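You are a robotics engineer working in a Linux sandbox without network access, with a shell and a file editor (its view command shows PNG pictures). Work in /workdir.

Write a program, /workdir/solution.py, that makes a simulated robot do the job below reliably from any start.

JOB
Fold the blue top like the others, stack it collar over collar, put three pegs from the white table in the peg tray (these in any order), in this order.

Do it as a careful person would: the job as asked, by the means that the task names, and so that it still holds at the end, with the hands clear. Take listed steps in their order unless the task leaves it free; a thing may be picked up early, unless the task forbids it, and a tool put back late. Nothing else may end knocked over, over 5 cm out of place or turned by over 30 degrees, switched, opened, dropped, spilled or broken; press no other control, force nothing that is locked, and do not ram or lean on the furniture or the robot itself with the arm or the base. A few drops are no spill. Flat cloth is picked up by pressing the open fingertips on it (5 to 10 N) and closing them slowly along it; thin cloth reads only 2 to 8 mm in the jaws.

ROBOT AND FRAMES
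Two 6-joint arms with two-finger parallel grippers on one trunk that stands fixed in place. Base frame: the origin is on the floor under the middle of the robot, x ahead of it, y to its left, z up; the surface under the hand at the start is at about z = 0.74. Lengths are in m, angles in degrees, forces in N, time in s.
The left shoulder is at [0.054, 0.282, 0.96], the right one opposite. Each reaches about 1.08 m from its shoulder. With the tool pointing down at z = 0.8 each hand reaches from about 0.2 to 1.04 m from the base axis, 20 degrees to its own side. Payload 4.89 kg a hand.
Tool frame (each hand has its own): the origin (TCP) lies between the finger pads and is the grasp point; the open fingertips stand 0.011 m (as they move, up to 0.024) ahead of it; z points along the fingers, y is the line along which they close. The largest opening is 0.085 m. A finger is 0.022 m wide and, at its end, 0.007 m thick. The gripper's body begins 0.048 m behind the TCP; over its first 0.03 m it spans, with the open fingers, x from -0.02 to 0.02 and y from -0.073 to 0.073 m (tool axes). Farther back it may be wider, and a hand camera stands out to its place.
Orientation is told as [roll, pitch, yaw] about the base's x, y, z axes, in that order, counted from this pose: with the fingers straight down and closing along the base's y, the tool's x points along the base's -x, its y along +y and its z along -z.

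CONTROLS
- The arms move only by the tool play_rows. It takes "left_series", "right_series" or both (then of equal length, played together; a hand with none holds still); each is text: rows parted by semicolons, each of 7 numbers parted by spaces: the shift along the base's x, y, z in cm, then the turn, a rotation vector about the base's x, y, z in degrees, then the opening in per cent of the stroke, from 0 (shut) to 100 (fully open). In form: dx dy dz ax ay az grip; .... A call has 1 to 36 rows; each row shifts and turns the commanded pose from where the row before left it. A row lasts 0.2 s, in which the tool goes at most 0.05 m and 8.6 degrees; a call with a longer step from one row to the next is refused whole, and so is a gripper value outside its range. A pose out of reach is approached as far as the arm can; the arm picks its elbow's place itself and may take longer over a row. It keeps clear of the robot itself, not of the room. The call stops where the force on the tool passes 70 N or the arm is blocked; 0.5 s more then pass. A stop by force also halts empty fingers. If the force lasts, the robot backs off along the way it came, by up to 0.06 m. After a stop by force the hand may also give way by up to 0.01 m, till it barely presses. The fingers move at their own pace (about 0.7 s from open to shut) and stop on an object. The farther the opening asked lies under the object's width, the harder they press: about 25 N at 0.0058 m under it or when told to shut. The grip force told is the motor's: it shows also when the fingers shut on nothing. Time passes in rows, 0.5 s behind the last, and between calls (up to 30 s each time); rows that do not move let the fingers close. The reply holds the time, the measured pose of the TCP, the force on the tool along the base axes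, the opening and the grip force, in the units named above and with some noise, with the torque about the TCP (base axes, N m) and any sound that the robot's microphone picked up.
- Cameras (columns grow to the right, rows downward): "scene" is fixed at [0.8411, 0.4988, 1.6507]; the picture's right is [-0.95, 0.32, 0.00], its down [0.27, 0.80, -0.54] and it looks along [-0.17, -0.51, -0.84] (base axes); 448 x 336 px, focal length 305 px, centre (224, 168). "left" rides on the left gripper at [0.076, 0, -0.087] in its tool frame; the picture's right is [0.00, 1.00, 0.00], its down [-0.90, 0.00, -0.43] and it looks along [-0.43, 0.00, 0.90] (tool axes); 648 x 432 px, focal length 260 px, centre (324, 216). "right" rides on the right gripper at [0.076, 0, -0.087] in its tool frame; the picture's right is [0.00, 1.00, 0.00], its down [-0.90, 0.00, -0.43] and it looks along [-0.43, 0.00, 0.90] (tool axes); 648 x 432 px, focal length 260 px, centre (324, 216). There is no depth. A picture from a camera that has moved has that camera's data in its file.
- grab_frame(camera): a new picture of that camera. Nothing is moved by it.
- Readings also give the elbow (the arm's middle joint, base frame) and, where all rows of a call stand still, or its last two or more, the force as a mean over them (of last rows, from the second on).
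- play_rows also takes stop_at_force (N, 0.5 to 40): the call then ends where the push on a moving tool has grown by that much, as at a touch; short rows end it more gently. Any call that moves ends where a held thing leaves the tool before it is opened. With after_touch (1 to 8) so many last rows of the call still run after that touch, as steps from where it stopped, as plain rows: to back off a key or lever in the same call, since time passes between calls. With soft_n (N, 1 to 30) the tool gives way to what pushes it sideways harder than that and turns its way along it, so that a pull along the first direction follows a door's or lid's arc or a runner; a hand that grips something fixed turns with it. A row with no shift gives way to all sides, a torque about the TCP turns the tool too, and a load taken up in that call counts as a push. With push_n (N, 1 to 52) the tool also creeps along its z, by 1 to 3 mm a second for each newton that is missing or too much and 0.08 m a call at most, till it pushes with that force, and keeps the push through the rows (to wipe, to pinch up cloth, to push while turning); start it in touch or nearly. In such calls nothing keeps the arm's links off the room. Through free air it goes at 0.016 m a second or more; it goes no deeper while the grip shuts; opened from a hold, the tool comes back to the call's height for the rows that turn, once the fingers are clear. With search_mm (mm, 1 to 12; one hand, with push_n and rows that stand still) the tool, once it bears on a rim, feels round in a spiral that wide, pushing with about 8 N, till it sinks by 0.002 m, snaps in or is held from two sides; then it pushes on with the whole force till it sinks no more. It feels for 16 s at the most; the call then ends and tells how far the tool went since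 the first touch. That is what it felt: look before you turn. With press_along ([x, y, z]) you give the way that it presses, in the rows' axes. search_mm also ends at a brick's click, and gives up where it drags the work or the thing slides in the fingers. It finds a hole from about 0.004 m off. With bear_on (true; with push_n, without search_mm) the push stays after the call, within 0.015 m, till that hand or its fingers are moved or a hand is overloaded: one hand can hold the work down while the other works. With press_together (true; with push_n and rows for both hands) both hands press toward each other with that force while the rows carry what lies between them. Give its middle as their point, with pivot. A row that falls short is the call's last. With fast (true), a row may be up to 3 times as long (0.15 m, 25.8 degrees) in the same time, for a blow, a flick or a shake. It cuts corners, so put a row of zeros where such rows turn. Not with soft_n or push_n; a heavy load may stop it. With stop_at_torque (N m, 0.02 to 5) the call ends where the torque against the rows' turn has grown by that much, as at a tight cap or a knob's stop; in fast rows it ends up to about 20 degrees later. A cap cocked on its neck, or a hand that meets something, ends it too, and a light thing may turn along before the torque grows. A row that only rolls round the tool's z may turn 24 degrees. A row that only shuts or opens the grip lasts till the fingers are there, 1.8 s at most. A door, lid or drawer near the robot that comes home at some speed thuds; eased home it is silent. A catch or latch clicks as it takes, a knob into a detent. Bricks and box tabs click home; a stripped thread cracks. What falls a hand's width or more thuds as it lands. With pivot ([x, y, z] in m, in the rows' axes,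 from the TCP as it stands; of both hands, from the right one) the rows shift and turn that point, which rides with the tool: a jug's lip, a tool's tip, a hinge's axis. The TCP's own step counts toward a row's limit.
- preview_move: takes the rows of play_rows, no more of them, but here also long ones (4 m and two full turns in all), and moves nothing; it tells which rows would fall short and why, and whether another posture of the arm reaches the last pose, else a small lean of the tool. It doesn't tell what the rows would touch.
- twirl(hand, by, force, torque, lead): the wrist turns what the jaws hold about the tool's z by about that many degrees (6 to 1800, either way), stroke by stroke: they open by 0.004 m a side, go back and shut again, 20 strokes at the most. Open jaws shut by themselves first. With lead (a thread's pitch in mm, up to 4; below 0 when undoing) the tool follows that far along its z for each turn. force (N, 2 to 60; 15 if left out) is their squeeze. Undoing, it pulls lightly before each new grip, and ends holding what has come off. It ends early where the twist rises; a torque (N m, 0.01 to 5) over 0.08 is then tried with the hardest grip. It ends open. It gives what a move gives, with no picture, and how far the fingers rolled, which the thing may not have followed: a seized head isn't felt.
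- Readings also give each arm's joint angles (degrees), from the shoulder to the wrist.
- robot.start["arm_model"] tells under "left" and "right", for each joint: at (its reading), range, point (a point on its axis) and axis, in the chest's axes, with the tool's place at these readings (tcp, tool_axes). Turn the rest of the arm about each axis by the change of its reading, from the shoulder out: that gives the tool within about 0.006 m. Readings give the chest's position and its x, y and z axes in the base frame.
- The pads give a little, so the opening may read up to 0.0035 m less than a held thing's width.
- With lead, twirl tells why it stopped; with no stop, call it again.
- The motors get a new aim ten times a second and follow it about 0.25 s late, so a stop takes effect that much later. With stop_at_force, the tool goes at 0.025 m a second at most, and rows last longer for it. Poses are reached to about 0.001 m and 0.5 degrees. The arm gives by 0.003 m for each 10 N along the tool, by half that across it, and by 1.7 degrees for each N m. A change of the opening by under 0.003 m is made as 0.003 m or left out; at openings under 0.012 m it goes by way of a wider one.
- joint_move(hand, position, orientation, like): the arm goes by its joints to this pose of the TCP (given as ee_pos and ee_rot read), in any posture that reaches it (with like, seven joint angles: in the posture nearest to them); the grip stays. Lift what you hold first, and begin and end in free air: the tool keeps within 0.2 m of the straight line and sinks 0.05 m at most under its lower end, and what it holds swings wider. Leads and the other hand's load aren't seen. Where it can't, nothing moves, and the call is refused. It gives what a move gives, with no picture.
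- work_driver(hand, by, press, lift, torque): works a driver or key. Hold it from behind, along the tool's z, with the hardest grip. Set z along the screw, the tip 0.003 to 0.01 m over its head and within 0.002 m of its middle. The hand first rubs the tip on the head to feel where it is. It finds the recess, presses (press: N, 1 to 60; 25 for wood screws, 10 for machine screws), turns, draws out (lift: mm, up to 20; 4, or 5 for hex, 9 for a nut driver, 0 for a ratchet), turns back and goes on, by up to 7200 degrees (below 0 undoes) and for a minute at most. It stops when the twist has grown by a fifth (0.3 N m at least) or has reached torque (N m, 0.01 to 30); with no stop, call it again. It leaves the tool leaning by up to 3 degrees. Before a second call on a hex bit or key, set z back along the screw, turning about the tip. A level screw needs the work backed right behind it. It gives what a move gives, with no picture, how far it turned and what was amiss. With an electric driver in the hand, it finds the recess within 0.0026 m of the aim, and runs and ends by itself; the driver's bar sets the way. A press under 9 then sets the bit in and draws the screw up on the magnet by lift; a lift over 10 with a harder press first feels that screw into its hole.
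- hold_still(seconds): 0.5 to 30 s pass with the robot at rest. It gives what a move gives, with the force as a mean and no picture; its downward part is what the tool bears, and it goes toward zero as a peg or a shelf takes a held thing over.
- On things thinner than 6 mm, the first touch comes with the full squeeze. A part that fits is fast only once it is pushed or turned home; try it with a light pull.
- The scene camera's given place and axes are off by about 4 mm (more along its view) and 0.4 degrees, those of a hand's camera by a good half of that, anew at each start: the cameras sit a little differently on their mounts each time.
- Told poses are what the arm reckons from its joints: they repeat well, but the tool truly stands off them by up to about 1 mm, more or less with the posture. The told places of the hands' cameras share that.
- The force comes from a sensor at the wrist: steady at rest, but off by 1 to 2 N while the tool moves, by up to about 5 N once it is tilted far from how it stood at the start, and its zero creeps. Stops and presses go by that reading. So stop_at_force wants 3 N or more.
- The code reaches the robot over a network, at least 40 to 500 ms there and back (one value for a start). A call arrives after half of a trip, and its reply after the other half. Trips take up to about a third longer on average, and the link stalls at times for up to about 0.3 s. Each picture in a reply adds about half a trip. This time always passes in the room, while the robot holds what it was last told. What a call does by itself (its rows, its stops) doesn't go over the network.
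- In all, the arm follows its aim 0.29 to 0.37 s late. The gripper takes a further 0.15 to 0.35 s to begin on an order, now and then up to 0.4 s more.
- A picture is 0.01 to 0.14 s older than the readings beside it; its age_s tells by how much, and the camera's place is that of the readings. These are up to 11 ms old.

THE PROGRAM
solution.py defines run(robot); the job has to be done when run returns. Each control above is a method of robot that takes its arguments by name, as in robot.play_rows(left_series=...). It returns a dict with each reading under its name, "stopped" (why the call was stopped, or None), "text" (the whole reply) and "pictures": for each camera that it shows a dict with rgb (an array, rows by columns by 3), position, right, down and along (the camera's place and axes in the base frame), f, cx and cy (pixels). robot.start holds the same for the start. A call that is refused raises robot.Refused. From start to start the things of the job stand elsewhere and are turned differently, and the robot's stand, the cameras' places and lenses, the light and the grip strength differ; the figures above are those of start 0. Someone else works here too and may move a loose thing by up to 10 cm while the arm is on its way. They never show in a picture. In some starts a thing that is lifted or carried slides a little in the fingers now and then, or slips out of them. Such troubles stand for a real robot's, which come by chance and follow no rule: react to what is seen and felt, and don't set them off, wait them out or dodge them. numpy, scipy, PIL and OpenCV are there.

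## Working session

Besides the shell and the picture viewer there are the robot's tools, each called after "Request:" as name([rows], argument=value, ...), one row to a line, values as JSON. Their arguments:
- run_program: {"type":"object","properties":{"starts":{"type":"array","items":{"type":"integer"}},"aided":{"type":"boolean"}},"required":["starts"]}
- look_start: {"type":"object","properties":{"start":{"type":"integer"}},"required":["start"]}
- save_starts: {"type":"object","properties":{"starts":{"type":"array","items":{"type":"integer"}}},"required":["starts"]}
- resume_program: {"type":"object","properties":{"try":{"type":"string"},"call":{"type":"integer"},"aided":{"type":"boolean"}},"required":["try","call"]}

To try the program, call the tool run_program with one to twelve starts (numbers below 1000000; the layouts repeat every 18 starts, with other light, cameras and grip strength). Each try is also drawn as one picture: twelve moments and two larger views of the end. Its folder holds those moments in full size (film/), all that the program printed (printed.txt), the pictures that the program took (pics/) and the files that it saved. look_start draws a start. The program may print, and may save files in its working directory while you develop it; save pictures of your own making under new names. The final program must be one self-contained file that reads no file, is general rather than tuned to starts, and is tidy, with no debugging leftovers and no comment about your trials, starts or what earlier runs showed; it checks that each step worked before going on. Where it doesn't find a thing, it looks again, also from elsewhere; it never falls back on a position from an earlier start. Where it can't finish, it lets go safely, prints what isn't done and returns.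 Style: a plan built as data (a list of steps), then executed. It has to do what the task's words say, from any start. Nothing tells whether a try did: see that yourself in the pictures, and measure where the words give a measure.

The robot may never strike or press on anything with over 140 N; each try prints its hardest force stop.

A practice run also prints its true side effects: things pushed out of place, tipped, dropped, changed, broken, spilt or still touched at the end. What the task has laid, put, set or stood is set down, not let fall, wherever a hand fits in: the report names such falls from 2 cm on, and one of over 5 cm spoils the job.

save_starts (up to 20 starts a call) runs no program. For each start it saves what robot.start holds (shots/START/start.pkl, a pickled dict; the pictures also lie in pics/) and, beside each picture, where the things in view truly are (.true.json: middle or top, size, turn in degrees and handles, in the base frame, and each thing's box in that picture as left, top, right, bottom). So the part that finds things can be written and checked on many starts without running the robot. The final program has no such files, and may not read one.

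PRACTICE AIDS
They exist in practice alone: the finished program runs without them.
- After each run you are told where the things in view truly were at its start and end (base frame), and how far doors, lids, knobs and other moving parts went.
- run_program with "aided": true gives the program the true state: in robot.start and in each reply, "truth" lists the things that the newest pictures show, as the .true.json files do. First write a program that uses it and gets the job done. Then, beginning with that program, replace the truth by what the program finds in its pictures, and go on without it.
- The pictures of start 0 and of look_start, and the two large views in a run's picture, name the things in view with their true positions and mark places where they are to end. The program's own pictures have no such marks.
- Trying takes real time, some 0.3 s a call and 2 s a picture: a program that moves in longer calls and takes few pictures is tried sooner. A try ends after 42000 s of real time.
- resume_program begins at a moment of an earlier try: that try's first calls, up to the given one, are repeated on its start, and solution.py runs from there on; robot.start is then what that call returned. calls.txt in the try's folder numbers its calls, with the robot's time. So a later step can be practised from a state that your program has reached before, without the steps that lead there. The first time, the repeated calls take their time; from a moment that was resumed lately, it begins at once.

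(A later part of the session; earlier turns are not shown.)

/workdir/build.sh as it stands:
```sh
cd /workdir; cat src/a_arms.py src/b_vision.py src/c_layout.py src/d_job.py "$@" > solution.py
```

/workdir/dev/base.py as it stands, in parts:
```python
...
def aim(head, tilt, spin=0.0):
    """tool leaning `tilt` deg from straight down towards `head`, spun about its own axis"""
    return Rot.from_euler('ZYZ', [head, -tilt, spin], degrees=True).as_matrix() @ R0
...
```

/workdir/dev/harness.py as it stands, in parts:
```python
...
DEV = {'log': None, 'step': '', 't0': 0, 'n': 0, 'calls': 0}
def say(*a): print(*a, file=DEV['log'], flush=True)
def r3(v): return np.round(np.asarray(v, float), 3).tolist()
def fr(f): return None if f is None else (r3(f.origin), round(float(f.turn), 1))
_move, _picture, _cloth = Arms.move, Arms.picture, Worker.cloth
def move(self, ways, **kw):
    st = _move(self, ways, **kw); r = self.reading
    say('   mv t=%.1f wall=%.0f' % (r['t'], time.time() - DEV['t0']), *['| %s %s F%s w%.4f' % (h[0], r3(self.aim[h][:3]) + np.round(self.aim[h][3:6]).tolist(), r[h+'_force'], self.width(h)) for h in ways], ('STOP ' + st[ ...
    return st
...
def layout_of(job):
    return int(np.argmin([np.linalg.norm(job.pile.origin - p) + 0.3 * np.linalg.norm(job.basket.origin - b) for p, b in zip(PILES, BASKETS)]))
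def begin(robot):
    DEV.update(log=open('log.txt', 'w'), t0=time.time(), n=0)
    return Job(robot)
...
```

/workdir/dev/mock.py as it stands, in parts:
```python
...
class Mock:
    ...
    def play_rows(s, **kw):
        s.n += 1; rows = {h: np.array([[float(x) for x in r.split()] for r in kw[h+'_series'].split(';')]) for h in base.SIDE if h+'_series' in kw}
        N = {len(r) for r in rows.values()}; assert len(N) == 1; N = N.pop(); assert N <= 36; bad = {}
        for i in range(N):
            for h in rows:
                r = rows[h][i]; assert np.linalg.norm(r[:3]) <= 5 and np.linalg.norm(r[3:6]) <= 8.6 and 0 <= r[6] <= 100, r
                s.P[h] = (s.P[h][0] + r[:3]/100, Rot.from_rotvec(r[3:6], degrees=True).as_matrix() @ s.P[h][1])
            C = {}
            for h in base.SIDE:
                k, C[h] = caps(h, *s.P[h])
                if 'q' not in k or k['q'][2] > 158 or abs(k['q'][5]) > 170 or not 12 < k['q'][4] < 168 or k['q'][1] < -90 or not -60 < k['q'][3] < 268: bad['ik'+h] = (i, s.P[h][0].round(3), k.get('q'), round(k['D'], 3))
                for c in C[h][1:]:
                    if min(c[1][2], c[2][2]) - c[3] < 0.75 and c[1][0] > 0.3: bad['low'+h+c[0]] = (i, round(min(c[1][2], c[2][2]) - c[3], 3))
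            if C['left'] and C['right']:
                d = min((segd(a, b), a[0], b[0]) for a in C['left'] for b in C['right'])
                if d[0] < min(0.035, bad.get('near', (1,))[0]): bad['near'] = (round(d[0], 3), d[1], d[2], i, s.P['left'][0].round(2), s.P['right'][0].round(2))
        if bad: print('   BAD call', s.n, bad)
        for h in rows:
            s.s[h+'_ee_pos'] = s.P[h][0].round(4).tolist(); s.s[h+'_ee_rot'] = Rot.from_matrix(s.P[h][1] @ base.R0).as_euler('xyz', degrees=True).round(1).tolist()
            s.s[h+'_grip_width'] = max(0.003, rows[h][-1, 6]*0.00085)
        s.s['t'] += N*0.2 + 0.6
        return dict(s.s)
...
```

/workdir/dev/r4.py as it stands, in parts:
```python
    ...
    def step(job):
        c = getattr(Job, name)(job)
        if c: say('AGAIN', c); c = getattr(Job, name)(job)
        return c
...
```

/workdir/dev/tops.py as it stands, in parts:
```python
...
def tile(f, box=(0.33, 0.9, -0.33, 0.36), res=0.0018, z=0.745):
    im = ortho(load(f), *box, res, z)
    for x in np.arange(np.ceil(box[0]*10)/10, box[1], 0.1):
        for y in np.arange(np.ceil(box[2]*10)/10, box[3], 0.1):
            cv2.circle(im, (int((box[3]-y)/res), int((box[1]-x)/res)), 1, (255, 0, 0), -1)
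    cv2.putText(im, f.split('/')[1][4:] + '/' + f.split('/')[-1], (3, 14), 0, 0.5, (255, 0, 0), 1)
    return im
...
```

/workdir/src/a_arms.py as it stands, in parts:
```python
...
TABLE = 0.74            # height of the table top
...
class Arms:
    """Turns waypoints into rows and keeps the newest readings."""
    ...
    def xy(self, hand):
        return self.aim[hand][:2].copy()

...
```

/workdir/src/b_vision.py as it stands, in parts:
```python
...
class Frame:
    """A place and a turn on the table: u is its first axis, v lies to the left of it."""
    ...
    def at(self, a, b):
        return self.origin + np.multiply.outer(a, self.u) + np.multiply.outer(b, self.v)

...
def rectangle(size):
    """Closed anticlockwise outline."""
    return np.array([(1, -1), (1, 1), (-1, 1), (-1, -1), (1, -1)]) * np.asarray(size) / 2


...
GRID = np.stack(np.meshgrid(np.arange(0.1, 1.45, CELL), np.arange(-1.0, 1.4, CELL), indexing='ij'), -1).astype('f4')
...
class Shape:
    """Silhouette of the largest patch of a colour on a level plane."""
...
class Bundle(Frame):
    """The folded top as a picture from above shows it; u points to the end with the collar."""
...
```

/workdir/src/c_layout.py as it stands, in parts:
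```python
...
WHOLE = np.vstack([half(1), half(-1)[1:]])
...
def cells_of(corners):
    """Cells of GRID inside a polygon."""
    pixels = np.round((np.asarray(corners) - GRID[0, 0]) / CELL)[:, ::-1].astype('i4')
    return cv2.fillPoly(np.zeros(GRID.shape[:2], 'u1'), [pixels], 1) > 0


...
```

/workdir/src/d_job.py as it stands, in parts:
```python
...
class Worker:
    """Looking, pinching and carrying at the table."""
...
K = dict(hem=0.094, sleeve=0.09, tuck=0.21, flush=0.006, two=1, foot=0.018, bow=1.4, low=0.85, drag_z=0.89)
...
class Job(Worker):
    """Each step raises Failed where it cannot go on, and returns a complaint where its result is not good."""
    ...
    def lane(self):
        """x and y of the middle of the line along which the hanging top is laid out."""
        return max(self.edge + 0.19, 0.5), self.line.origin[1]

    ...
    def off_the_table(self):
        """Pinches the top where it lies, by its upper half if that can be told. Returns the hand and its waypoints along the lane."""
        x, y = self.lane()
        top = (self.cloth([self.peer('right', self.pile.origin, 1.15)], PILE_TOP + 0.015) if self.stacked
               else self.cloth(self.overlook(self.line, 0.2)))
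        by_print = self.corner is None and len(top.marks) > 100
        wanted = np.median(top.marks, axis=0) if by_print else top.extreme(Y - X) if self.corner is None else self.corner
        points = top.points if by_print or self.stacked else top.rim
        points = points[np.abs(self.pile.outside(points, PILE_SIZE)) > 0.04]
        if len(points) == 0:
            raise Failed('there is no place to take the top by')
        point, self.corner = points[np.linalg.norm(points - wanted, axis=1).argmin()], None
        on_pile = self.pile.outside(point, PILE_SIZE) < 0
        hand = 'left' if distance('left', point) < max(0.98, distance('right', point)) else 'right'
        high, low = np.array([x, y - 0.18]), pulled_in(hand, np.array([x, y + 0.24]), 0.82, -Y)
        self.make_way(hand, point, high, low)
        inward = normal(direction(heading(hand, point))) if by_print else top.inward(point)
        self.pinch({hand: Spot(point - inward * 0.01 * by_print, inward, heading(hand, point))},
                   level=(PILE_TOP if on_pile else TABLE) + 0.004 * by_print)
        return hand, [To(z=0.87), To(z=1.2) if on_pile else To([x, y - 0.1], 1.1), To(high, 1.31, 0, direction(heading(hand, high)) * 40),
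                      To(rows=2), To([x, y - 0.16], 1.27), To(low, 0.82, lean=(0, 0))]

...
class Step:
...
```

```bash
cd /workdir; python3 - <<'EOF'
h=open('dev/harness.py').read()
i=h.index('def begin(robot):')
h=h[:i]+'''class Late(BaseException): pass
_attempt, _run, _inspect, _edges, _tug = attempt, run, Job.inspect, Job.stack_edges, Job.tug
def inspect(self, place, ground):
    c = _inspect(self, place, ground); b = self.bundle
    say('   note bundle', fr(b), 'size', r3(b.size), 'fill %.2f stick %.3f collar %.2f' % (b.shape.area / b.size.prod(), np.max(np.abs(b.rim) - b.size / 2), b.collar_shows), r3(b.collar), 'rough %.3f' % b.roughness, 'pile', fr(self.pile), c)
    return c
def stack_edges(self):
    e = _edges(self); say('   note edges', r3([x[0] for x in e])); return e
def tug(self, *a):
    say('   note tug', *map(r3, a)); return _tug(self, *a)
Job.inspect, Job.stack_edges, Job.tug = inspect, stack_edges, tug
def before(job, name): pass
def after(job, name, complaint): return complaint
def attempt(job, step):
    name = step.action.__name__
    def logged(job):
        DEV['step'] = name
        if before(job, name): return None
        say('STEP', name)
        try:
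            c = step.action(job)
        except Failed as f:
            say('FAILED', name, f); raise
        say('DONE', name, c or '', fr(job.frame))
        if name == 'survey':
            DEV['layout'] = layout_of(job); after(job, name, c)
            say('LAYOUT', DEV['layout'], list(globals().get('K', {}).values()), 'edge', r3([job.edge, job.end]), 'pile', fr(job.pile), 'tray', fr(job.tray), 'place', fr(job.place), 'line', fr(job.line), 'spot', job.tray_spot)
        return c
    c, failed = _attempt(job, Step(step.name, logged, step.tries))
    return (c, failed) if failed else (after(job, name, c), False)
def wall(): return time.time() - DEV['t0']
def run(robot):
    DEV.update(log=open('log.txt', 'w'), t0=time.time(), n=0, passes=0)
    try: _run(robot)
    except Late: say('LATE')
    except Exception: say('Trace', traceback.format_exc())
'''
open('dev/harness.py','w').write(h)
EOF
cat > dev/fake.py <<'EOF'

# ---- dry run: the cloth stays in the basket, its pictures are made up
DEV['keep'] = False
def fake_shape(poly):
    global colour_map
    keep = colour_map
    colour_map = lambda *a: (cells_of(poly).astype(float), np.ones(GRID.shape[:2], bool))
    try: return Shape([], blue, TABLE)
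    finally: colour_map = keep
def fake_cloth(self, pictures, z=TABLE + 0.005):
    s, (x, y), A = DEV['step'], self.lane(), self.arms; W = WHOLE.copy(); B = rectangle((0.228, 0.21))
    if s == 'take_corner' and self.stacked:
        t = fake_shape(self.pile.at(*B.T)); t.marks = np.tile(self.pile.at(0.0, 0.0), (200, 1)); return t
    if s == 'take_corner' and z > TABLE + 0.03: return _cloth(self, pictures, z)
    if s == 'take_corner' and len(pictures) == 2:
        t = fake_shape(self.bundle.at(*B.T)); t.marks = np.tile(self.bundle.at(0.0, 0.0), (200, 1)); return t
    if s == 'take_corner': P = np.array([[0, -0.06], [0.07, 0.05], [0.06, 0.2], [-0.1, 0.2], [-0.06, 0.03]]) + [x, y]
    elif s == 'take_opposite_corner':
        h = A.xy('right'); P = np.array([[0.01, 0.38], [0.08, 0.3], [0.08, 0.03], [-0.02, 0.03], [-0.02, 0.23], [-0.08, 0.31]]) + h
    elif s == 'take_sleeves': P = Frame(A.xy('left') + [0.27, -0.088], 219).at(*W[W[:, 1] > -0.1].T)
    elif s == 'lay_by_sleeves': P = Frame(self.line.at(-0.05, 0), 0).at(*(W * [0.85, 0.92]).T)
    elif s == 'lay_by_hem': P = self.place.at(*W.T)
    elif s == 'fold_hems':
        W[:, 1] = np.clip(W[:, 1], -np.interp(W[:, 0], [0.2, 0.22, 0.48], [0.3, 0.17, 0.1]), np.interp(W[:, 0], [0.2, 0.22, 0.48], [0.3, 0.17, 0.1])); P = self.frame.at(*W.T)
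    elif s == 'fold_sleeves': DEV['tk'] = 0; W[:, 1] = np.clip(W[:, 1], -0.11, 0.112); P = self.frame.at(*W.T)
    elif s == 'tuck_sides': DEV['tk'] += 1; W[:, 1] = np.clip(W[:, 1], -0.11 if DEV['tk'] < 2 else -0.1, 0.102); P = self.frame.at(*W.T)
    elif s == 'check_fold': P = self.bundle.at(*B.T)
    elif s == 'square_up':
        DEV['k'] = DEV.get('k', 0) + 1; P = self.pile.at(*(B + [(0.028, 0), (0, -0.03), (0, 0), (-0.028, 0), (0, 0.03), (0, 0)][(DEV['k'] - 1) % 6]).T)
    return fake_shape(P)
_holds = Worker.holds
def fake_holds(self, hand):
    return self.arms.aim[hand][6] < 0.012 if DEV['step'] in CLOTH_STEPS else _holds(self, hand)
def fake_move(self, ways, **kw):
    if DEV['step'] == 'take_corner' and 'left' in ways and len(ways['left']) == 7:
        for to in ways['left']:
            if to.z is not None and TABLE + 0.01 < to.z < TABLE + 0.032: to.z += 0.1
    return move(self, ways, **kw)
Worker.cloth, Worker.holds, Arms.move = fake_cloth, fake_holds, fake_move
Bundle.find_collar = lambda self, grey: (np.array([0.095, 0.0]), 0.9)
Bundle.fault = lambda self: None
CLOTH_STEPS = 'take_corner take_opposite_corner take_sleeves lay_by_sleeves lay_by_hem fold_hems fold_sleeves tuck_sides fold_in_half check_fold stack square_up'.split()
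EOF
cat > dev/r5.py <<'EOF'

NAMES = 'hem sleeve tuck two'.split()
VARIANTS = {
    0: (.094, .090, .21, 1),
    14: (.088, .086, .21, 2),
    2: (.094, .084, .21, 1),
    6: (.088, .090, .205, 1),
    7: (.094, .090, .21, 0),
    10: (.094, .090, .205, 1),
    5: (.088, .084, .21, 1),
    11: (.094, .090, .215, 1),
    16: (.088, .090, .21, 1),
    3: (.094, .084, .21, 0),
    9: (.094, .090, .21, 1),
    13: (.088, .086, .21, 0)}
def before(job, name):
    if wall() > 10800 or (DEV['passes'] and name in ('fold_hems',)): raise Late()
def after(job, name, complaint):
    if name == 'survey': K.update(zip(NAMES, VARIANTS.get(DEV['layout'], VARIANTS[0])))
    if name == 'check_fold' and complaint: say('IGNORED', complaint); return None
    if name == 'square_up':
        DEV['passes'] += 1
        return complaint or 'forced'
    return complaint
EOF
cat > dev/mk.py <<'EOF'

def after(job, name, complaint):
    if name == 'survey' and 'K' in globals(): K.update(two=int(__import__('os').environ.get('TWO', 1)))
    if name == 'square_up' and DEV['passes'] == 0 or name == 'check_fold' and DEV['passes'] == 1:
        DEV['passes'] += 1
        return 'forced'
    return complaint
TIME_TO_IMPROVE = 5000
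EOF
sed -i 's/if d\[0\] < min(0.035,/if d[0] < min(0.05,/' dev/mock.py
sh build.sh dev/harness.py dev/fake.py dev/mk.py; (timeout 550 python3 dev/m2.py 0 > /tmp/m0.txt 2>&1 &) ; timeout 550 python3 dev/m2.py 14 2>&1 | cut -c1-260; cat /tmp/m0.txt | cut -c1-260
```

```text
    take_corner    BAD call 83 {'ikright': (3, array([0.826, 0.324, 0.797]), None, 0.818)}
14 t 684 pics 86
   LAYOUT 14 [0.094, 0.09, 0.21, 0.006, 1, 0.018, 1.4, 0.85, 0.89] edge [0.65, 0.84] pile ([0.973, -0.248], 8.0) tray ([0.739, -0.497], -74.0) place ([0.59, 0.082], 0.0) line ([0.68, 0.094], 0.0) spot None
```

```bash
sleep 20; cat /tmp/m0.txt | cut -c1-260; cd /workdir; grep -n "STEP\|DONE\|FAILED" /tmp/mk/14/log.txt | cut -c1-100 | head -120 | awk '{printf "%s | ", $0}' | cut -c1-2500; awk '/STEP take_corner/{n++} n==2' /tmp/mk/14/log.txt | head -14 | cut -c1-260
```

```text
0 t 729 pics 90
   LAYOUT 0 [0.094, 0.09, 0.21, 0.006, 1, 0.018, 1.4, 0.85, 0.89] edge [0.6, 0.69] pile ([0.88, -0.52], -0.0) tray ([0.789, -0.216], 38.3) place ([0.61, -0.0], 0.0) line ([0.63, 0.0], 0.0) spot [ 0.67799997 -0.34999999]
1:STEP survey | 12:DONE survey  None | 14:STEP park_pegs | 35:DONE park_pegs  None | 36:STEP make_room | 45:DONE make_room  None | 46:STEP take_corner | 53:DONE take_corner  None | 54:STEP take_opposite_corner | 58:DONE take_opposite_corner  None | 59:STEP take_sleeves | 64:DONE take_sleeves  None | 65:STEP lay_by_sleeves | 70:DONE lay_by_sleeves  ([0.68, 0.094], 0.0) | 71:STEP lay_by_hem | 79:DONE lay_by_hem  ([0.59, 0.082], -0.0) | 80:STEP fold_hems | 88:DONE fold_hems  ([0.59, 0.082], -0.0) | 89:STEP fold_sleeves | 97:DONE fold_sleeves  ([0.59, 0.082], -0.0) | 98:STEP tuck_sides | 111:DONE tuck_sides  ([0.59, 0.082], -0.0) | 112:STEP fold_in_half | 116:DONE fold_in_half  ([0.59, 0.082],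 -0.0) | 117:STEP check_fold | 121:DONE check_fold  ([0.59, 0.082], -0.0) | 122:STEP stack | 129:DONE stack  ([0.59, 0.082], -0.0) | 130:STEP square_up | 153:DONE square_up  ([0.59, 0.082], -0.0) | 154:STEP take_corner | 163:DONE take_corner  ([0.59, 0.082], -0.0) | 164:STEP take_opposite_corner | 168:DONE take_opposite_corner  ([0.59, 0.082], -0.0) | 169:STEP take_sleeves | 174:DONE take_sleeves  ([0.59, 0.082], -0.0) | 175:STEP lay_by_sleeves | 180:DONE lay_by_sleeves  ([0.68, 0.094], 0.0) | 181:STEP lay_by_hem | 189:DONE lay_by_hem  ([0.59, 0.082], -0.0) | 190:STEP fold_hems | 198:DONE fold_hems  ([0.59, 0.082], -0.0) | 199:STEP fold_sleeves | 207:DONE fold_sleeves  ([0.59, 0.082], -0.0) | 208:STEP tuck_sides | 221:DONE tuck_sides  ([0.59, 0.082], -0.0) | 222:STEP fold_in_half | 226:DONE fold_in_half  ([0.59, 0.082], -0.0) | 227:STEP check_fold | 231:DONE check_fold  ([0.59, 0.082], -0.0) | 232:STEP take_corner | 241:DONE take_corner  ([0.59, 0.082], -0.0) | 242:STEP take_opposite_corner | 246:DONE take_opposite_corner  ([0.59, 0.082], -0.0) | 247:STEP take_sleeves | 252:DONE take_sleeves  ([0.59, 0.082], -0.0) | 253:STEP lay_by_sleeves | 258:DONE lay_by_sleeves  ([0.68, 0.094], 0.0) | 259:STEP lay_by_hem | 267:DONE lay_by_hem  ([0.59, 0.082], -0.0) | 268:STEP fold_hems | 276:DONE fold_hems  ([0.59, 0.082], -0.0) | 277:STEP fold_sleeves | 285:DONE fold_sleeves  ([0.59, 0.082], -0.0) | 286:STEP tuck_sides | 299:DONE tuck_sides  ([0.59, 0.082], -0.0) | 300:STEP fold_in_half | 304:DONE fold_in_half  ([0.59, 0.082], -0.0) | 305:STEP check_fold | 309:DONE check_fold  ([0.59, 0.082], -0.0) | 310:STEP stack | 317:DONE stack  ([0.59, 0.082], -0.0) | 318:STEP square_up | 341:DONE square_up  ([0.59, 0.082], -0.0) | 342:STEP put_back | 351:DONE put_back  ([0.59, 0.082], -0.0) |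 3
STEP take_corner
   mv t=252.0 wall=12 | r [0.803, -0.255, 1.15, 2.0, 0.0, 0.0] F[0.0, 0.0, 0.0] w0.0850 | l [0.7, 0.3, 1.08, -45.0, 0.0, 0.0] F[0.0, 0.0, 0.0] w0.0850 
   pic 36 right take_corner
   mv t=254.6 wall=12 | l [0.7, 0.69, 1.08, -45.0, 0.0, 0.0] F[0.0, 0.0, 0.0] w0.0850 | r [0.972, -0.248, 0.95, 2.0, 12.0, 0.0] F[0.0, 0.0, 0.0] w0.0850 
   mv t=258.8 wall=12 | r [0.979, -0.228, 0.8, 2.0, 6.0, 0.0] F[0.0, 0.0, 0.0] w0.0000 
   mv t=265.4 wall=12 | r [0.84, 0.334, 0.82, 0.0, 43.0, 32.0] F[0.0, 0.0, 0.0] w0.0000 
   mv t=270.0 wall=12 | r [0.84, 0.014, 1.05, 90.0, 12.0, 5.0] F[0.0, 0.0, 0.0] w0.0850 
   pic 37 right take_corner
   mv t=275.8 wall=12 | r [0.84, 0.064, 0.755, 0.0, 3.0, 0.0] F[0.0, 0.0, 0.0] w0.0000 
DONE take_corner  ([0.59, 0.082], -0.0)
STEP take_opposite_corner
   mv t=282.6 wall=12 | r [0.84, -0.131, 0.976, -35.0, 0.0, 0.0] F[0.0, 0.0, 0.0] w0.0000 | l [0.84, 0.219, 1.02, -90.0, 0.0, 0.0] F[0.0, 0.0, 0.0] w0.0850 
   pic 38 left take_opposite_corner
   mv t=290.4 wall=12 | l [0.791, 0.176, 0.754, 79.0, 0.0, 0.0] F[0.0, 0.0, 0.0] w0.0000 
```

```bash
cd /workdir; sed -i 's/pulled_in(hand, np.array(\[x, y + 0.24\]), 0.82, -Y)/pulled_in(hand, np.array([x, y + 0.24]), 0.77, -Y)/' src/d_job.py; sh build.sh dev/harness.py dev/fake.py dev/mk.py; (timeout 570 python3 dev/m2.py 1 2 3 4 5 6 7 8 9 > /tmp/m0.txt 2>&1 &) ; timeout 570 python3 dev/m2.py 10 11 12 13 14 15 16 17 > /tmp/m1.txt 2>&1; sleep 45;  cat /tmp/m0.txt /tmp/m1.txt | cut -c1-230
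```

```text
1 t 681 pics 83
   LAYOUT 1 [0.094, 0.09, 0.21, 0.006, 1, 0.018, 1.4, 0.85, 0.89] edge [0.35, 0.74] pile ([0.72, -0.38], -21.0) tray ([0.45, -0.461], 56.5) place ([0.39, -0.02], 0.0) line ([0.38, 0.0], 0.0) spot None
2 t 704 pics 84
   LAYOUT 2 [0.094, 0.09, 0.21, 0.006, 1, 0.018, 1.4, 0.85, 0.89] edge [0.2, 1.09] pile ([0.553, 0.031], 5.0) tray ([0.54, -0.271], 23.4) place ([0.37, 0.491], -15.0) line ([0.35, 0.418], 0.0) spot None
3 t 687 pics 85
   LAYOUT 3 [0.094, 0.09, 0.21, 0.006, 1, 0.018, 1.4, 0.85, 0.89] edge [0.25, 0.94] pile ([0.569, -0.218], 12.9) tray ([0.333, -0.322], -99.1) place ([0.3, 0.172], 0.0) line ([0.35, 0.156], 0.0) spot None
4 t 695 pics 85
   LAYOUT 4 [0.094, 0.09, 0.21, 0.006, 1, 0.018, 1.4, 0.85, 0.89] edge [0.3, 1.14] pile ([0.647, 0.028], -0.9) tray ([0.503, -0.197], -33.7) place ([0.37, 0.428], -10.0) line ([0.35, 0.356], 0.0) spot None
5 t 693 pics 86
   LAYOUT 5 [0.094, 0.09, 0.21, 0.006, 1, 0.018, 1.4, 0.85, 0.89] edge [0.55, 0.84] pile ([0.948, -0.205], 2.0) tray ([0.752, -0.551], 62.2) place ([0.56, 0.115], 0.0) line ([0.58, 0.122], 0.0) spot None
    park_pegs    BAD call 5 {'near': (np.float64(0.05), 'upper', 'knuckle', 12, array([0.48, 0.68, 1.1 ]), array([0.32, 0.26, 0.95]))}
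6 t 717 pics 85
   LAYOUT 6 [0.094, 0.09, 0.21, 0.006, 1, 0.018, 1.4, 0.85, 0.89] edge [0.2, 1.09] pile ([0.495, 0.033], 4.2) tray ([0.37, -0.28], 19.8) place ([0.37, 0.493], -15.0) line ([0.35, 0.426], 0.0) spot None
7 t 712 pics 86
   LAYOUT 7 [0.094, 0.09, 0.21, 0.006, 1, 0.018, 1.4, 0.85, 0.89] edge [0.2, 1.09] pile ([0.516, -0.089], -8.0) tray ([0.35, -0.34], 19.6) place ([0.36, 0.361], -10.0) line ([0.35, 0.324], 0.0) spot None
8 t 692 pics 85
   LAYOUT 8 [0.094, 0.09, 0.21, 0.006, 1, 0.018, 1.4, 0.85, 0.89] edge [0.3, 0.99] pile ([0.616, -0.138], 1.1) tray ([0.4, -0.42], 20.0) place ([0.32, 0.252], -5.0) line ([0.35, 0.19], 0.0) spot None
9 t 703 pics 86
   LAYOUT 9 [0.094, 0.09, 0.21, 0.006, 1, 0.018, 1.4, 0.85, 0.89] edge [0.35, 1.04] pile ([0.57, -0.097], -5.1) tray ([0.609, -0.334], -36.3) place ([0.38, 0.343], -20.0) line ([0.38, 0.308], 0.0) spot None
    fold_in_half    BAD call 53 {'near': (np.float64(0.046), 'upper', 'w1', 0, array([0.43, 0.57, 0.79]), array([0.37, 0.41, 0.79]))}
    fold_in_half    BAD call 109 {'near': (np.float64(0.046), 'upper', 'w1', 0, array([0.43, 0.57, 0.79]), array([0.37, 0.41, 0.79]))}
    fold_in_half    BAD call 148 {'near': (np.float64(0.046), 'upper', 'w1', 0, array([0.43, 0.57, 0.79]), array([0.37, 0.41, 0.79]))}
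10 t 687 pics 84
   LAYOUT 10 [0.094, 0.09, 0.21, 0.006, 1, 0.018, 1.4, 0.85, 0.89] edge [0.25, 1.09] pile ([0.588, 0.047], -17.0) tray ([0.333, -0.184], 86.4) place ([0.38, 0.497], -20.0) line ([0.35, 0.404], 0.0) spot None
11 t 716 pics 87
   LAYOUT 11 [0.094, 0.09, 0.21, 0.006, 1, 0.018, 1.4, 0.85, 0.89] edge [0.6, 0.79] pile ([0.887, -0.299], 1.0) tray ([0.74, -0.529], -50.4) place ([0.6, 0.101], -5.0) line ([0.63, 0.028], 0.0) spot None
12 t 666 pics 82
   LAYOUT 12 [0.094, 0.09, 0.21, 0.006, 1, 0.018, 1.4, 0.85, 0.89] edge [0.35, 1.04] pile ([0.718, -0.057], -13.0) tray ([0.455, -0.045], 58.5) place ([0.38, 0.363], -15.0) line ([0.38, 0.312], 0.0) spot None
13 t 718 pics 86
   LAYOUT 13 [0.094, 0.09, 0.21, 0.006, 1, 0.018, 1.4, 0.85, 0.89] edge [0.35, 1.14] pile ([0.692, 0.007], -17.0) tray ([0.521, -0.231], -65.4) place ([0.38, 0.427], -15.0) line ([0.38, 0.364], 0.0) spot None
14 t 684 pics 86
   LAYOUT 14 [0.094, 0.09, 0.21, 0.006, 1, 0.018, 1.4, 0.85, 0.89] edge [0.65, 0.84] pile ([0.973, -0.248], 8.0) tray ([0.739, -0.497], -74.0) place ([0.59, 0.082], 0.0) line ([0.68, 0.094], 0.0) spot None
15 t 680 pics 82
   LAYOUT 15 [0.094, 0.09, 0.21, 0.006, 1, 0.018, 1.4, 0.85, 0.89] edge [0.3, 1.19] pile ([0.627, 0.034], -0.9) tray ([0.447, -0.194], -42.9) place ([0.38, 0.464], -15.0) line ([0.35, 0.362], 0.0) spot None
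16 t 696 pics 86
   LAYOUT 16 [0.094, 0.09, 0.21, 0.006, 1, 0.018, 1.4, 0.85, 0.89] edge [0.4, 0.9] pile ([0.744, -0.254], 7.0) tray ([0.782, -0.466], 14.1) place ([0.42, 0.116], -5.0) line ([0.43, 0.084], 0.0) spot None
17 t 698 pics 86
   LAYOUT 17 [0.094, 0.09, 0.21, 0.006, 1, 0.018, 1.4, 0.85, 0.89] edge [0.55, 0.84] pile ([0.95, -0.195], -10.1) tray ([0.74, -0.513], 14.7) place ([0.57, 0.195], -10.0) line ([0.58, 0.15], 0.0) spot None
```

```bash
cd /workdir; sed -i "s/if wall() > 10800 or .*: raise Late()/if wall() > 10500: raise Late()/" dev/r5.py; sh build.sh dev/harness.py dev/r5.py; python3 -c "import solution"; rm -rf /tmp/src_r5; cp -r src /tmp/src_r5
```

```text
(no output)
```

Request:
run_program(starts=[252,254,255,257,258,259,261,262,263,265,266,268], aided=true)

```text
start 252: the program ran to its end; ended at 448 s after 136 calls; force stops 0; side effects: none; picture: runs/018_start252/film.png
truly, at the start (base frame, m): blue pyjama top middle [0.898, 0.334, 0.771], its own corners (two of the hem, then the upper outer ends) [[0.822, 0.246, 0.746], [0.936, 0.314, 0.746], [0.906, 0.325, 0.75], [0.801, 0.316, 0.745]], the middle of its top edge [0.928, 0.396, 0.748], 22% lying open; peg middle [0.658, -0.399, 0.748], turned -128.0 degrees; pot top [0.789, -0.216, 0.744], turned 38.0 degrees; peg middle [0.926, -0.133, 0.748], turned -178.0 degrees; peg middle [0.768, -0.041, 0.748], turned -19.0 degrees; peg tray middle [0.789, -0.216, 0.76], turned 38.0 degrees; wash basket middle [0.898, 0.334, 0.767], turned -14.0 degrees
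truly, at the end (base frame, m): blue pyjama top middle [0.741, 0.023, 0.746], its own corners (two of the hem, then the upper outer ends) [[0.906, 0.111, 0.744], [0.941, -0.175, 0.745], [0.596, -0.203, 0.766], [0.702, 0.25, 0.757]], the middle of its top edge [0.689, 0.059, 0.747], 73% lying open; peg middle [0.667, -0.507, 0.748], turned -127.0 degrees; pot top [0.68, -0.34, 0.744], turned 38.0 degrees; peg middle [0.662, -0.607, 0.748], turned -19.0 degrees; peg middle [0.841, -0.686, 0.748], turned -177.0 degrees; peg tray middle [0.68, -0.34, 0.76], turned 38.0 degrees

start 254: the program ran to its end; ended at 335 s after 108 calls; force stops 1, the hardest at 70 N; side effects: none; picture: runs/018_start254/film.png
truly, at the start (base frame, m): blue pyjama top middle [0.521, 0.725, 0.771], its own corners (two of the hem, then the upper outer ends) [[0.494, 0.612, 0.746], [0.565, 0.725, 0.746], [0.533, 0.721, 0.75], [0.443, 0.664, 0.745]], the middle of its top edge [0.519, 0.794, 0.748], 22% lying open; peg middle [0.259, -0.065, 0.748], turned 15.0 degrees; pot top [0.54, -0.272, 0.744], turned 23.0 degrees; peg middle [0.279, 0.137, 0.748], turned -161.0 degrees; peg middle [0.394, 0.375, 0.748], turned 95.0 degrees; folded pyjama top middle [0.553, 0.031, 0.771], turned -85.0 degrees; folded pyjama top middle [0.555, 0.026, 0.75], turned -87.0 degrees; peg tray middle [0.54, -0.272, 0.76], turned 23.0 degrees; wash basket middle [0.521, 0.725, 0.767], turned 13.0 degrees
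truly, at the end (base frame, m): blue pyjama top middle [0.438, 0.458, 0.75], its own corners (two of the hem, then the upper outer ends) [[0.583, 0.285, 0.743], [0.337, 0.194, 0.749], [0.582, 0.458, 0.742], [0.53, 0.665, 0.745]], the middle of its top edge [0.378, 0.654, 0.747], 53% lying open; peg middle [0.361, -0.13, 0.748], turned 95.0 degrees; pot top [0.54, -0.272, 0.744], turned 23.0 degrees; peg middle [0.279, 0.137, 0.748], turned -161.0 degrees; peg middle [0.259, -0.065, 0.748], turned 15.0 degrees; folded pyjama top middle [0.554, 0.033, 0.771], turned -86.0 degrees

start 255: the program ran to its end; ended at 367 s after 117 calls; force stops 0; side effects: pj top is still touched; picture: runs/018_start255/film.png
truly, at the start (base frame, m): blue pyjama top middle [0.483, 0.48, 0.771], its own corners (two of the hem, then the upper outer ends) [[0.413, 0.386, 0.746], [0.523, 0.462, 0.746], [0.492, 0.471, 0.75], [0.387, 0.455, 0.745]], the middle of its top edge [0.509, 0.543, 0.748], 21% lying open; peg middle [0.358, 0.174, 0.748], turned 46.0 degrees; pot top [0.333, -0.322, 0.744], turned 81.0 degrees; peg middle [0.501, 0.058, 0.748], turned -64.0 degrees; peg middle [0.328, -0.486, 0.748], turned 47.0 degrees; folded pyjama top middle [0.569, -0.218, 0.771], turned -77.0 degrees; wash basket middle [0.483, 0.479, 0.767], turned -10.0 degrees; folded pyjama top middle [0.572, -0.219, 0.75], turned -80.0 degrees
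truly, at the end (base frame, m): blue pyjama top middle [0.482, 0.148, 0.747], its own corners (two of the hem, then the upper outer ends) [[0.537, 0.217, 0.742], [0.343, 0.388, 0.758], [0.715, 0.269, 0.746], [0.357, -0.101, 0.746]], the middle of its top edge [0.602, 0.006, 0.752], 68% lying open; pot top [0.333, -0.322, 0.744], turned 81.0 degrees; peg middle [0.554, -0.415, 0.748], turned -64.0 degrees; folded pyjama top middle [0.569, -0.218, 0.771], turned -77.0 degrees; folded pyjama top middle [0.572, -0.219, 0.75], turned -80.0 degrees; wash basket middle [0.483, 0.606, 0.767], turned 0.0 degrees; peg tray middle [0.333, -0.322, 0.76], turned 81.0 degrees

start 257: the program ran to its end; ended at 389 s after 123 calls; force stops 0; side effects: none; picture: runs/018_start257/film.png
truly, at the start (base frame, m): blue pyjama top middle [0.743, 0.411, 0.771], its own corners (two of the hem, then the upper outer ends) [[0.686, 0.309, 0.746], [0.785, 0.398, 0.746], [0.753, 0.403, 0.75], [0.652, 0.373, 0.745]], the middle of its top edge [0.761, 0.477, 0.748], 22% lying open; peg middle [0.617, -0.015, 0.748], turned -107.0 degrees; pot top [0.752, -0.551, 0.744], turned -118.0 degrees; peg middle [0.607, -0.279, 0.748], turned -89.0 degrees; peg middle [0.721, -0.06, 0.748], turned -121.0 degrees; wash basket middle [0.743, 0.41, 0.767], turned -3.0 degrees; peg tray middle [0.752, -0.551, 0.76], turned -118.0 degrees; folded pyjama top middle [0.948, -0.205, 0.771], turned -88.0 degrees; folded pyjama top middle [0.946, -0.212, 0.75], turned -91.0 degrees
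truly, at the end (base frame, m): blue pyjama top middle [0.792, 0.112, 0.747], its own corners (two of the hem, then the upper outer ends) [[1.02, 0.141, 0.76], [1.022, 0.082, 0.765], [0.685, -0.055, 0.741], [0.715, 0.292, 0.741]], the middle of its top edge [0.575, 0.113, 0.748], 72% lying open; peg middle [0.714, -0.292, 0.748], turned -108.0 degrees; pot top [0.752, -0.551, 0.744], turned -118.0 degrees; peg middle [0.724, -0.386, 0.748], turned -122.0 degrees; peg middle [0.607, -0.279, 0.748], turned -89.0 degrees; folded pyjama top middle [0.951, -0.196, 0.771], turned -88.0 degrees

start 258: the program ran to its end; ended at 353 s after 111 calls; force stops 0; side effects: pj top is still touched; picture: runs/018_start258/film.png
truly, at the start (base frame, m): blue pyjama top middle [0.552, 0.636, 0.771], its own corners (two of the hem, then the upper outer ends) [[0.5, 0.531, 0.746], [0.594, 0.626, 0.746], [0.562, 0.629, 0.75], [0.462, 0.593, 0.745]], the middle of its top edge [0.565, 0.703, 0.748], 21% lying open; peg middle [0.449, 0.308, 0.748], turned 75.0 degrees; pot top [0.37, -0.282, 0.744], turned 114.0 degrees; peg middle [0.303, 0.14, 0.748], turned 165.0 degrees; peg middle [0.32, 0.259, 0.748], turned 38.0 degrees; folded pyjama top middle [0.495, 0.033, 0.771], turned -86.0 degrees; folded pyjama top middle [0.495, 0.027, 0.75], turned -89.0 degrees; wash basket middle [0.552, 0.635, 0.767], turned 1.0 degrees
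truly, at the end (base frame, m): blue pyjama top middle [0.448, 0.414, 0.747], its own corners (two of the hem, then the upper outer ends) [[0.536, 0.367, 0.742], [0.334, 0.183, 0.748], [0.643, 0.294, 0.757], [0.366, 0.654, 0.754]], the middle of its top edge [0.58, 0.547, 0.742], 64% lying open; peg middle [0.451, -0.164, 0.748], turned 37.0 degrees; pot top [0.37, -0.282, 0.744], turned 114.0 degrees; peg middle [0.556, -0.157, 0.748], turned 75.0 degrees; peg middle [0.303, 0.14, 0.748], turned 165.0 degrees; folded pyjama top middle [0.496, 0.035, 0.771], turned -87.0 degrees; folded pyjama top middle [0.495, 0.028, 0.75], turned -90.0 degrees; wash basket middle [0.552, 0.877, 0.767], turned 0.0 degrees

start 259: the program ran to its end; ended at 395 s after 133 calls; force stops 0; side effects: none; picture: runs/018_start259/film.png
truly, at the start (base frame, m): blue pyjama top middle [0.502, 0.694, 0.771], its own corners (two of the hem, then the upper outer ends) [[0.426, 0.605, 0.746], [0.541, 0.673, 0.746], [0.511, 0.684, 0.75], [0.405, 0.674, 0.745]], the middle of its top edge [0.531, 0.755, 0.748], 21% lying open; peg middle [0.527, 0.183, 0.748], turned 17.0 degrees; pot top [0.35, -0.341, 0.744], turned -165.0 degrees; peg middle [0.272, 0.159, 0.748], turned 85.0 degrees; peg middle [0.394, 0.252, 0.748], turned -29.0 degrees; folded pyjama top middle [0.516, -0.089, 0.771], turned -98.0 degrees; folded pyjama top middle [0.513, -0.104, 0.75], turned -101.0 degrees; wash basket middle [0.502, 0.693, 0.767], turned -14.0 degrees
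truly, at the end (base frame, m): blue pyjama top middle [0.466, 0.327, 0.746], its own corners (two of the hem, then the upper outer ends) [[0.668, 0.153, 0.742], [0.681, 0.48, 0.75], [0.371, 0.547, 0.741], [0.331, 0.08, 0.745]], the middle of its top edge [0.483, 0.314, 0.746], 68% lying open; peg middle [0.472, -0.277, 0.748], turned 86.0 degrees; pot top [0.35, -0.341, 0.744], turned -165.0 degrees; peg middle [0.588, -0.298, 0.748], turned -29.0 degrees; peg middle [0.725, -0.164, 0.748], turned 19.0 degrees; folded pyjama top middle [0.516, -0.089, 0.771], turned -98.0 degrees

start 261: the program ran to its end; ended at 370 s after 120 calls; force stops 0; side effects: none; picture: runs/018_start261/film.png
truly, at the start (base frame, m): blue pyjama top middle [0.712, 0.567, 0.771], its own corners (two of the hem, then the upper outer ends) [[0.661, 0.462, 0.746], [0.754, 0.557, 0.746], [0.722, 0.56, 0.75], [0.623, 0.524, 0.745]], the middle of its top edge [0.725, 0.634, 0.748], 21% lying open; peg middle [0.705, 0.059, 0.748], turned 73.0 degrees; pot top [0.609, -0.334, 0.744], turned -36.0 degrees; peg middle [0.564, 0.212, 0.748], turned 22.0 degrees; peg middle [0.457, 0.118, 0.748], turned -88.0 degrees; folded pyjama top middle [0.57, -0.097, 0.771], turned -95.0 degrees; folded pyjama top middle [0.567, -0.109, 0.75], turned -97.0 degrees; wash basket middle [0.712, 0.566, 0.767], turned 1.0 degrees
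truly, at the end (base frame, m): blue pyjama top middle [0.596, 0.272, 0.745], its own corners (two of the hem, then the upper outer ends) [[0.885, 0.341, 0.748], [0.772, 0.025, 0.749], [0.418, 0.129, 0.741], [0.558, 0.483, 0.741]], the middle of its top edge [0.392, 0.351, 0.742], 93% lying open; peg middle [0.468, -0.282, 0.748], turned -88.0 degrees; pot top [0.609, -0.334, 0.744], turned -36.0 degrees; peg middle [0.789, -0.127, 0.748], turned 24.0 degrees; peg middle [0.758, -0.234, 0.748], turned 74.0 degrees; folded pyjama top middle [0.571, -0.096, 0.771], turned -95.0 degrees; folded pyjama top middle [0.568, -0.109, 0.75], turned -97.0 degrees

start 262: the program ran to its end; ended at 369 s after 120 calls; force stops 0; side effects: none; picture: runs/018_start262/film.png
truly, at the start (base frame, m): blue pyjama top middle [0.546, 0.681, 0.771], its own corners (two of the hem, then the upper outer ends) [[0.54, 0.564, 0.746], [0.588, 0.688, 0.746], [0.558, 0.678, 0.75], [0.481, 0.606, 0.745]], the middle of its top edge [0.531, 0.747, 0.748], 21% lying open; peg middle [0.464, -0.298, 0.748], turned -100.0 degrees; pot top [0.333, -0.184, 0.744], turned -94.0 degrees; peg middle [0.302, 0.211, 0.748], turned 176.0 degrees; peg middle [0.339, 0.018, 0.748], turned -69.0 degrees; folded pyjama top middle [0.588, 0.047, 0.771], turned -107.0 degrees; folded pyjama top middle [0.584, 0.039, 0.75], turned -110.0 degrees; wash basket middle [0.546, 0.68, 0.767], turned 24.0 degrees; peg tray middle [0.333, -0.184, 0.76], turned -94.0 degrees
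truly, at the end (base frame, m): blue pyjama top middle [0.599, 0.42, 0.747], its own corners (two of the hem, then the upper outer ends) [[0.823, 0.364, 0.759], [0.799, 0.305, 0.76], [0.447, 0.285, 0.741], [0.562, 0.611, 0.741]], the middle of its top edge [0.394, 0.505, 0.742], 74% lying open; peg middle [0.466, -0.117, 0.748], turned 175.0 degrees; peg middle [0.339, 0.018, 0.748], turned -69.0 degrees; folded pyjama top middle [0.588, 0.048, 0.771], turned -108.0 degrees

start 263: the program ran to its end; ended at 387 s after 128 calls; force stops 0; side effects: pj top is still touched; picture: runs/018_start263/film.png
truly, at the start (base frame, m): blue pyjama top middle [0.814, 0.394, 0.771], its own corners (two of the hem, then the upper outer ends) [[0.741, 0.303, 0.746], [0.853, 0.376, 0.746], [0.823, 0.385, 0.75], [0.718, 0.372, 0.745]], the middle of its top edge [0.841, 0.457, 0.748], 21% lying open; peg middle [0.908, -0.103, 0.748], turned 92.0 degrees; pot top [0.74, -0.529, 0.744], turned -50.0 degrees; peg middle [0.703, -0.193, 0.748], turned -171.0 degrees; peg middle [0.765, -0.001, 0.748], turned -163.0 degrees; wash basket middle [0.814, 0.394, 0.767], turned -12.0 degrees
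truly, at the end (base frame, m): blue pyjama top middle [0.789, -0.017, 0.791], its own corners (two of the hem, then the upper outer ends) [[0.88, -0.077, 0.752], [0.739, 0.109, 0.741], [0.839, 0.218, 0.75], [0.782, -0.17, 0.982]], the middle of its top edge [0.738, -0.02, 0.757], 31% lying open; peg middle [0.675, -0.364, 0.748], turned -169.0 degrees; pot top [0.74, -0.529, 0.744], turned -50.0 degrees; peg middle [0.874, -0.485, 0.748], turned -163.0 degrees; peg middle [0.872, -0.606, 0.748], turned 92.0 degrees; folded pyjama top middle [0.887, -0.297, 0.771], turned -89.0 degrees; folded pyjama top middle [0.885, -0.306, 0.75], turned -92.0 degrees; wash basket middle [0.813, 0.511, 0.767], turned 0.0 degrees; peg tray middle [0.74, -0.529, 0.76], turned -50.0 degrees

start 265: the program ran to its end; ended at 400 s after 129 calls; force stops 0; side effects: pj top is still touched; picture: runs/018_start265/film.png
truly, at the start (base frame, m): blue pyjama top middle [0.669, 0.686, 0.771], its own corners (two of the hem, then the upper outer ends) [[0.658, 0.57, 0.746], [0.712, 0.692, 0.746], [0.681, 0.684, 0.75], [0.601, 0.614, 0.745]], the middle of its top edge [0.657, 0.754, 0.748], 21% lying open; peg middle [0.43, 0.381, 0.748], turned 39.0 degrees; pot top [0.521, -0.231, 0.744], turned -65.0 degrees; peg middle [0.666, 0.375, 0.748], turned 20.0 degrees; peg middle [0.582, 0.387, 0.748], turned 20.0 degrees; folded pyjama top middle [0.692, 0.007, 0.771], turned -107.0 degrees; folded pyjama top middle [0.687, -0.002, 0.75], turned -109.0 degrees; wash basket middle [0.669, 0.686, 0.767], turned 22.0 degrees; peg tray middle [0.521, -0.231, 0.76], turned -65.0 degrees
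truly, at the end (base frame, m): blue pyjama top middle [0.469, 0.353, 0.746], its own corners (two of the hem, then the upper outer ends) [[0.473, 0.267, 0.75], [0.362, 0.128, 0.742], [0.703, 0.271, 0.758], [0.375, 0.593, 0.766]], the middle of its top edge [0.604, 0.507, 0.742], 73% lying open; peg middle [0.466, 0.044, 0.748], turned 39.0 degrees; pot top [0.521, -0.231, 0.744], turned -65.0 degrees; peg middle [0.453, -0.062, 0.748], turned 20.0 degrees; folded pyjama top middle [0.693, 0.008, 0.771], turned -108.0 degrees; folded pyjama top middle [0.688, 0.0, 0.75], turned -110.0 degrees; wash basket middle [0.667, 0.812, 0.767], turned 0.0 degrees

start 266: the program ran to its end; ended at 370 s after 120 calls; force stops 0; side effects: pj top is still touched; picture: runs/018_start266/film.png
truly, at the start (base frame, m): blue pyjama top middle [0.98, 0.384, 0.771], its own corners (two of the hem, then the upper outer ends) [[0.901, 0.298, 0.746], [1.017, 0.363, 0.746], [0.988, 0.375, 0.75], [0.882, 0.368, 0.745]], the middle of its top edge [1.011, 0.445, 0.748], 21% lying open; peg middle [0.713, -0.041, 0.748], turned 119.0 degrees; pot top [0.739, -0.497, 0.744], turned -74.0 degrees; peg middle [0.872, -0.043, 0.748], turned -69.0 degrees; peg middle [0.717, -0.367, 0.748], turned 134.0 degrees; peg tray middle [0.739, -0.497, 0.76], turned -74.0 degrees
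truly, at the end (base frame, m): blue pyjama top middle [0.829, 0.011, 0.792], its own corners (two of the hem, then the upper outer ends) [[0.94, 0.233, 0.742], [0.795, 0.2, 0.748], [0.819, -0.131, 0.746], [0.78, 0.043, 0.777]], the middle of its top edge [0.832, -0.112, 0.985], 32% lying open; peg middle [0.706, -0.27, 0.748], turned 114.0 degrees; pot top [0.739, -0.497, 0.744], turned -74.0 degrees; peg middle [0.865, -0.458, 0.748], turned -67.0 degrees; peg middle [0.717, -0.367, 0.748], turned 134.0 degrees; folded pyjama top middle [0.972, -0.249, 0.771], turned -82.0 degrees; folded pyjama top middle [0.975, -0.252, 0.75], turned -85.0 degrees; wash basket middle [0.979, 0.502, 0.767], turned 0.0 degrees

start 268: the program ran to its end; ended at 339 s after 113 calls; force stops 0; side effects: none; picture: runs/018_start268/film.png
truly, at the start (base frame, m): blue pyjama top middle [0.612, 0.435, 0.771], its own corners (two of the hem, then the upper outer ends) [[0.577, 0.324, 0.746], [0.655, 0.432, 0.746], [0.623, 0.43, 0.75], [0.53, 0.379, 0.745]], the middle of its top edge [0.615, 0.503, 0.748], 21% lying open; peg middle [0.618, -0.074, 0.748], turned -71.0 degrees; pot top [0.782, -0.466, 0.744], turned 14.0 degrees; peg middle [0.482, -0.07, 0.748], turned -141.0 degrees; peg middle [0.501, -0.29, 0.748], turned -12.0 degrees; wash basket middle [0.612, 0.435, 0.767], turned 9.0 degrees; folded pyjama top middle [0.744, -0.254, 0.771], turned -83.0 degrees; folded pyjama top middle [0.747, -0.258, 0.75], turned -85.0 degrees
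truly, at the end (base frame, m): blue pyjama top middle [0.53, 0.126, 0.746], its own corners (two of the hem, then the upper outer ends) [[0.776, 0.28, 0.742], [0.752, -0.06, 0.746], [0.412, -0.099, 0.762], [0.497, 0.235, 0.762]], the middle of its top edge [0.48, 0.166, 0.746], 72% lying open; peg middle [0.552, -0.389, 0.748], turned -143.0 degrees; pot top [0.782, -0.466, 0.744], turned 14.0 degrees; peg middle [0.635, -0.468, 0.748], turned -72.0 degrees; peg middle [0.501, -0.29, 0.748], turned -12.0 degrees; folded pyjama top middle [0.745, -0.254, 0.771], turned -83.0 degrees
```

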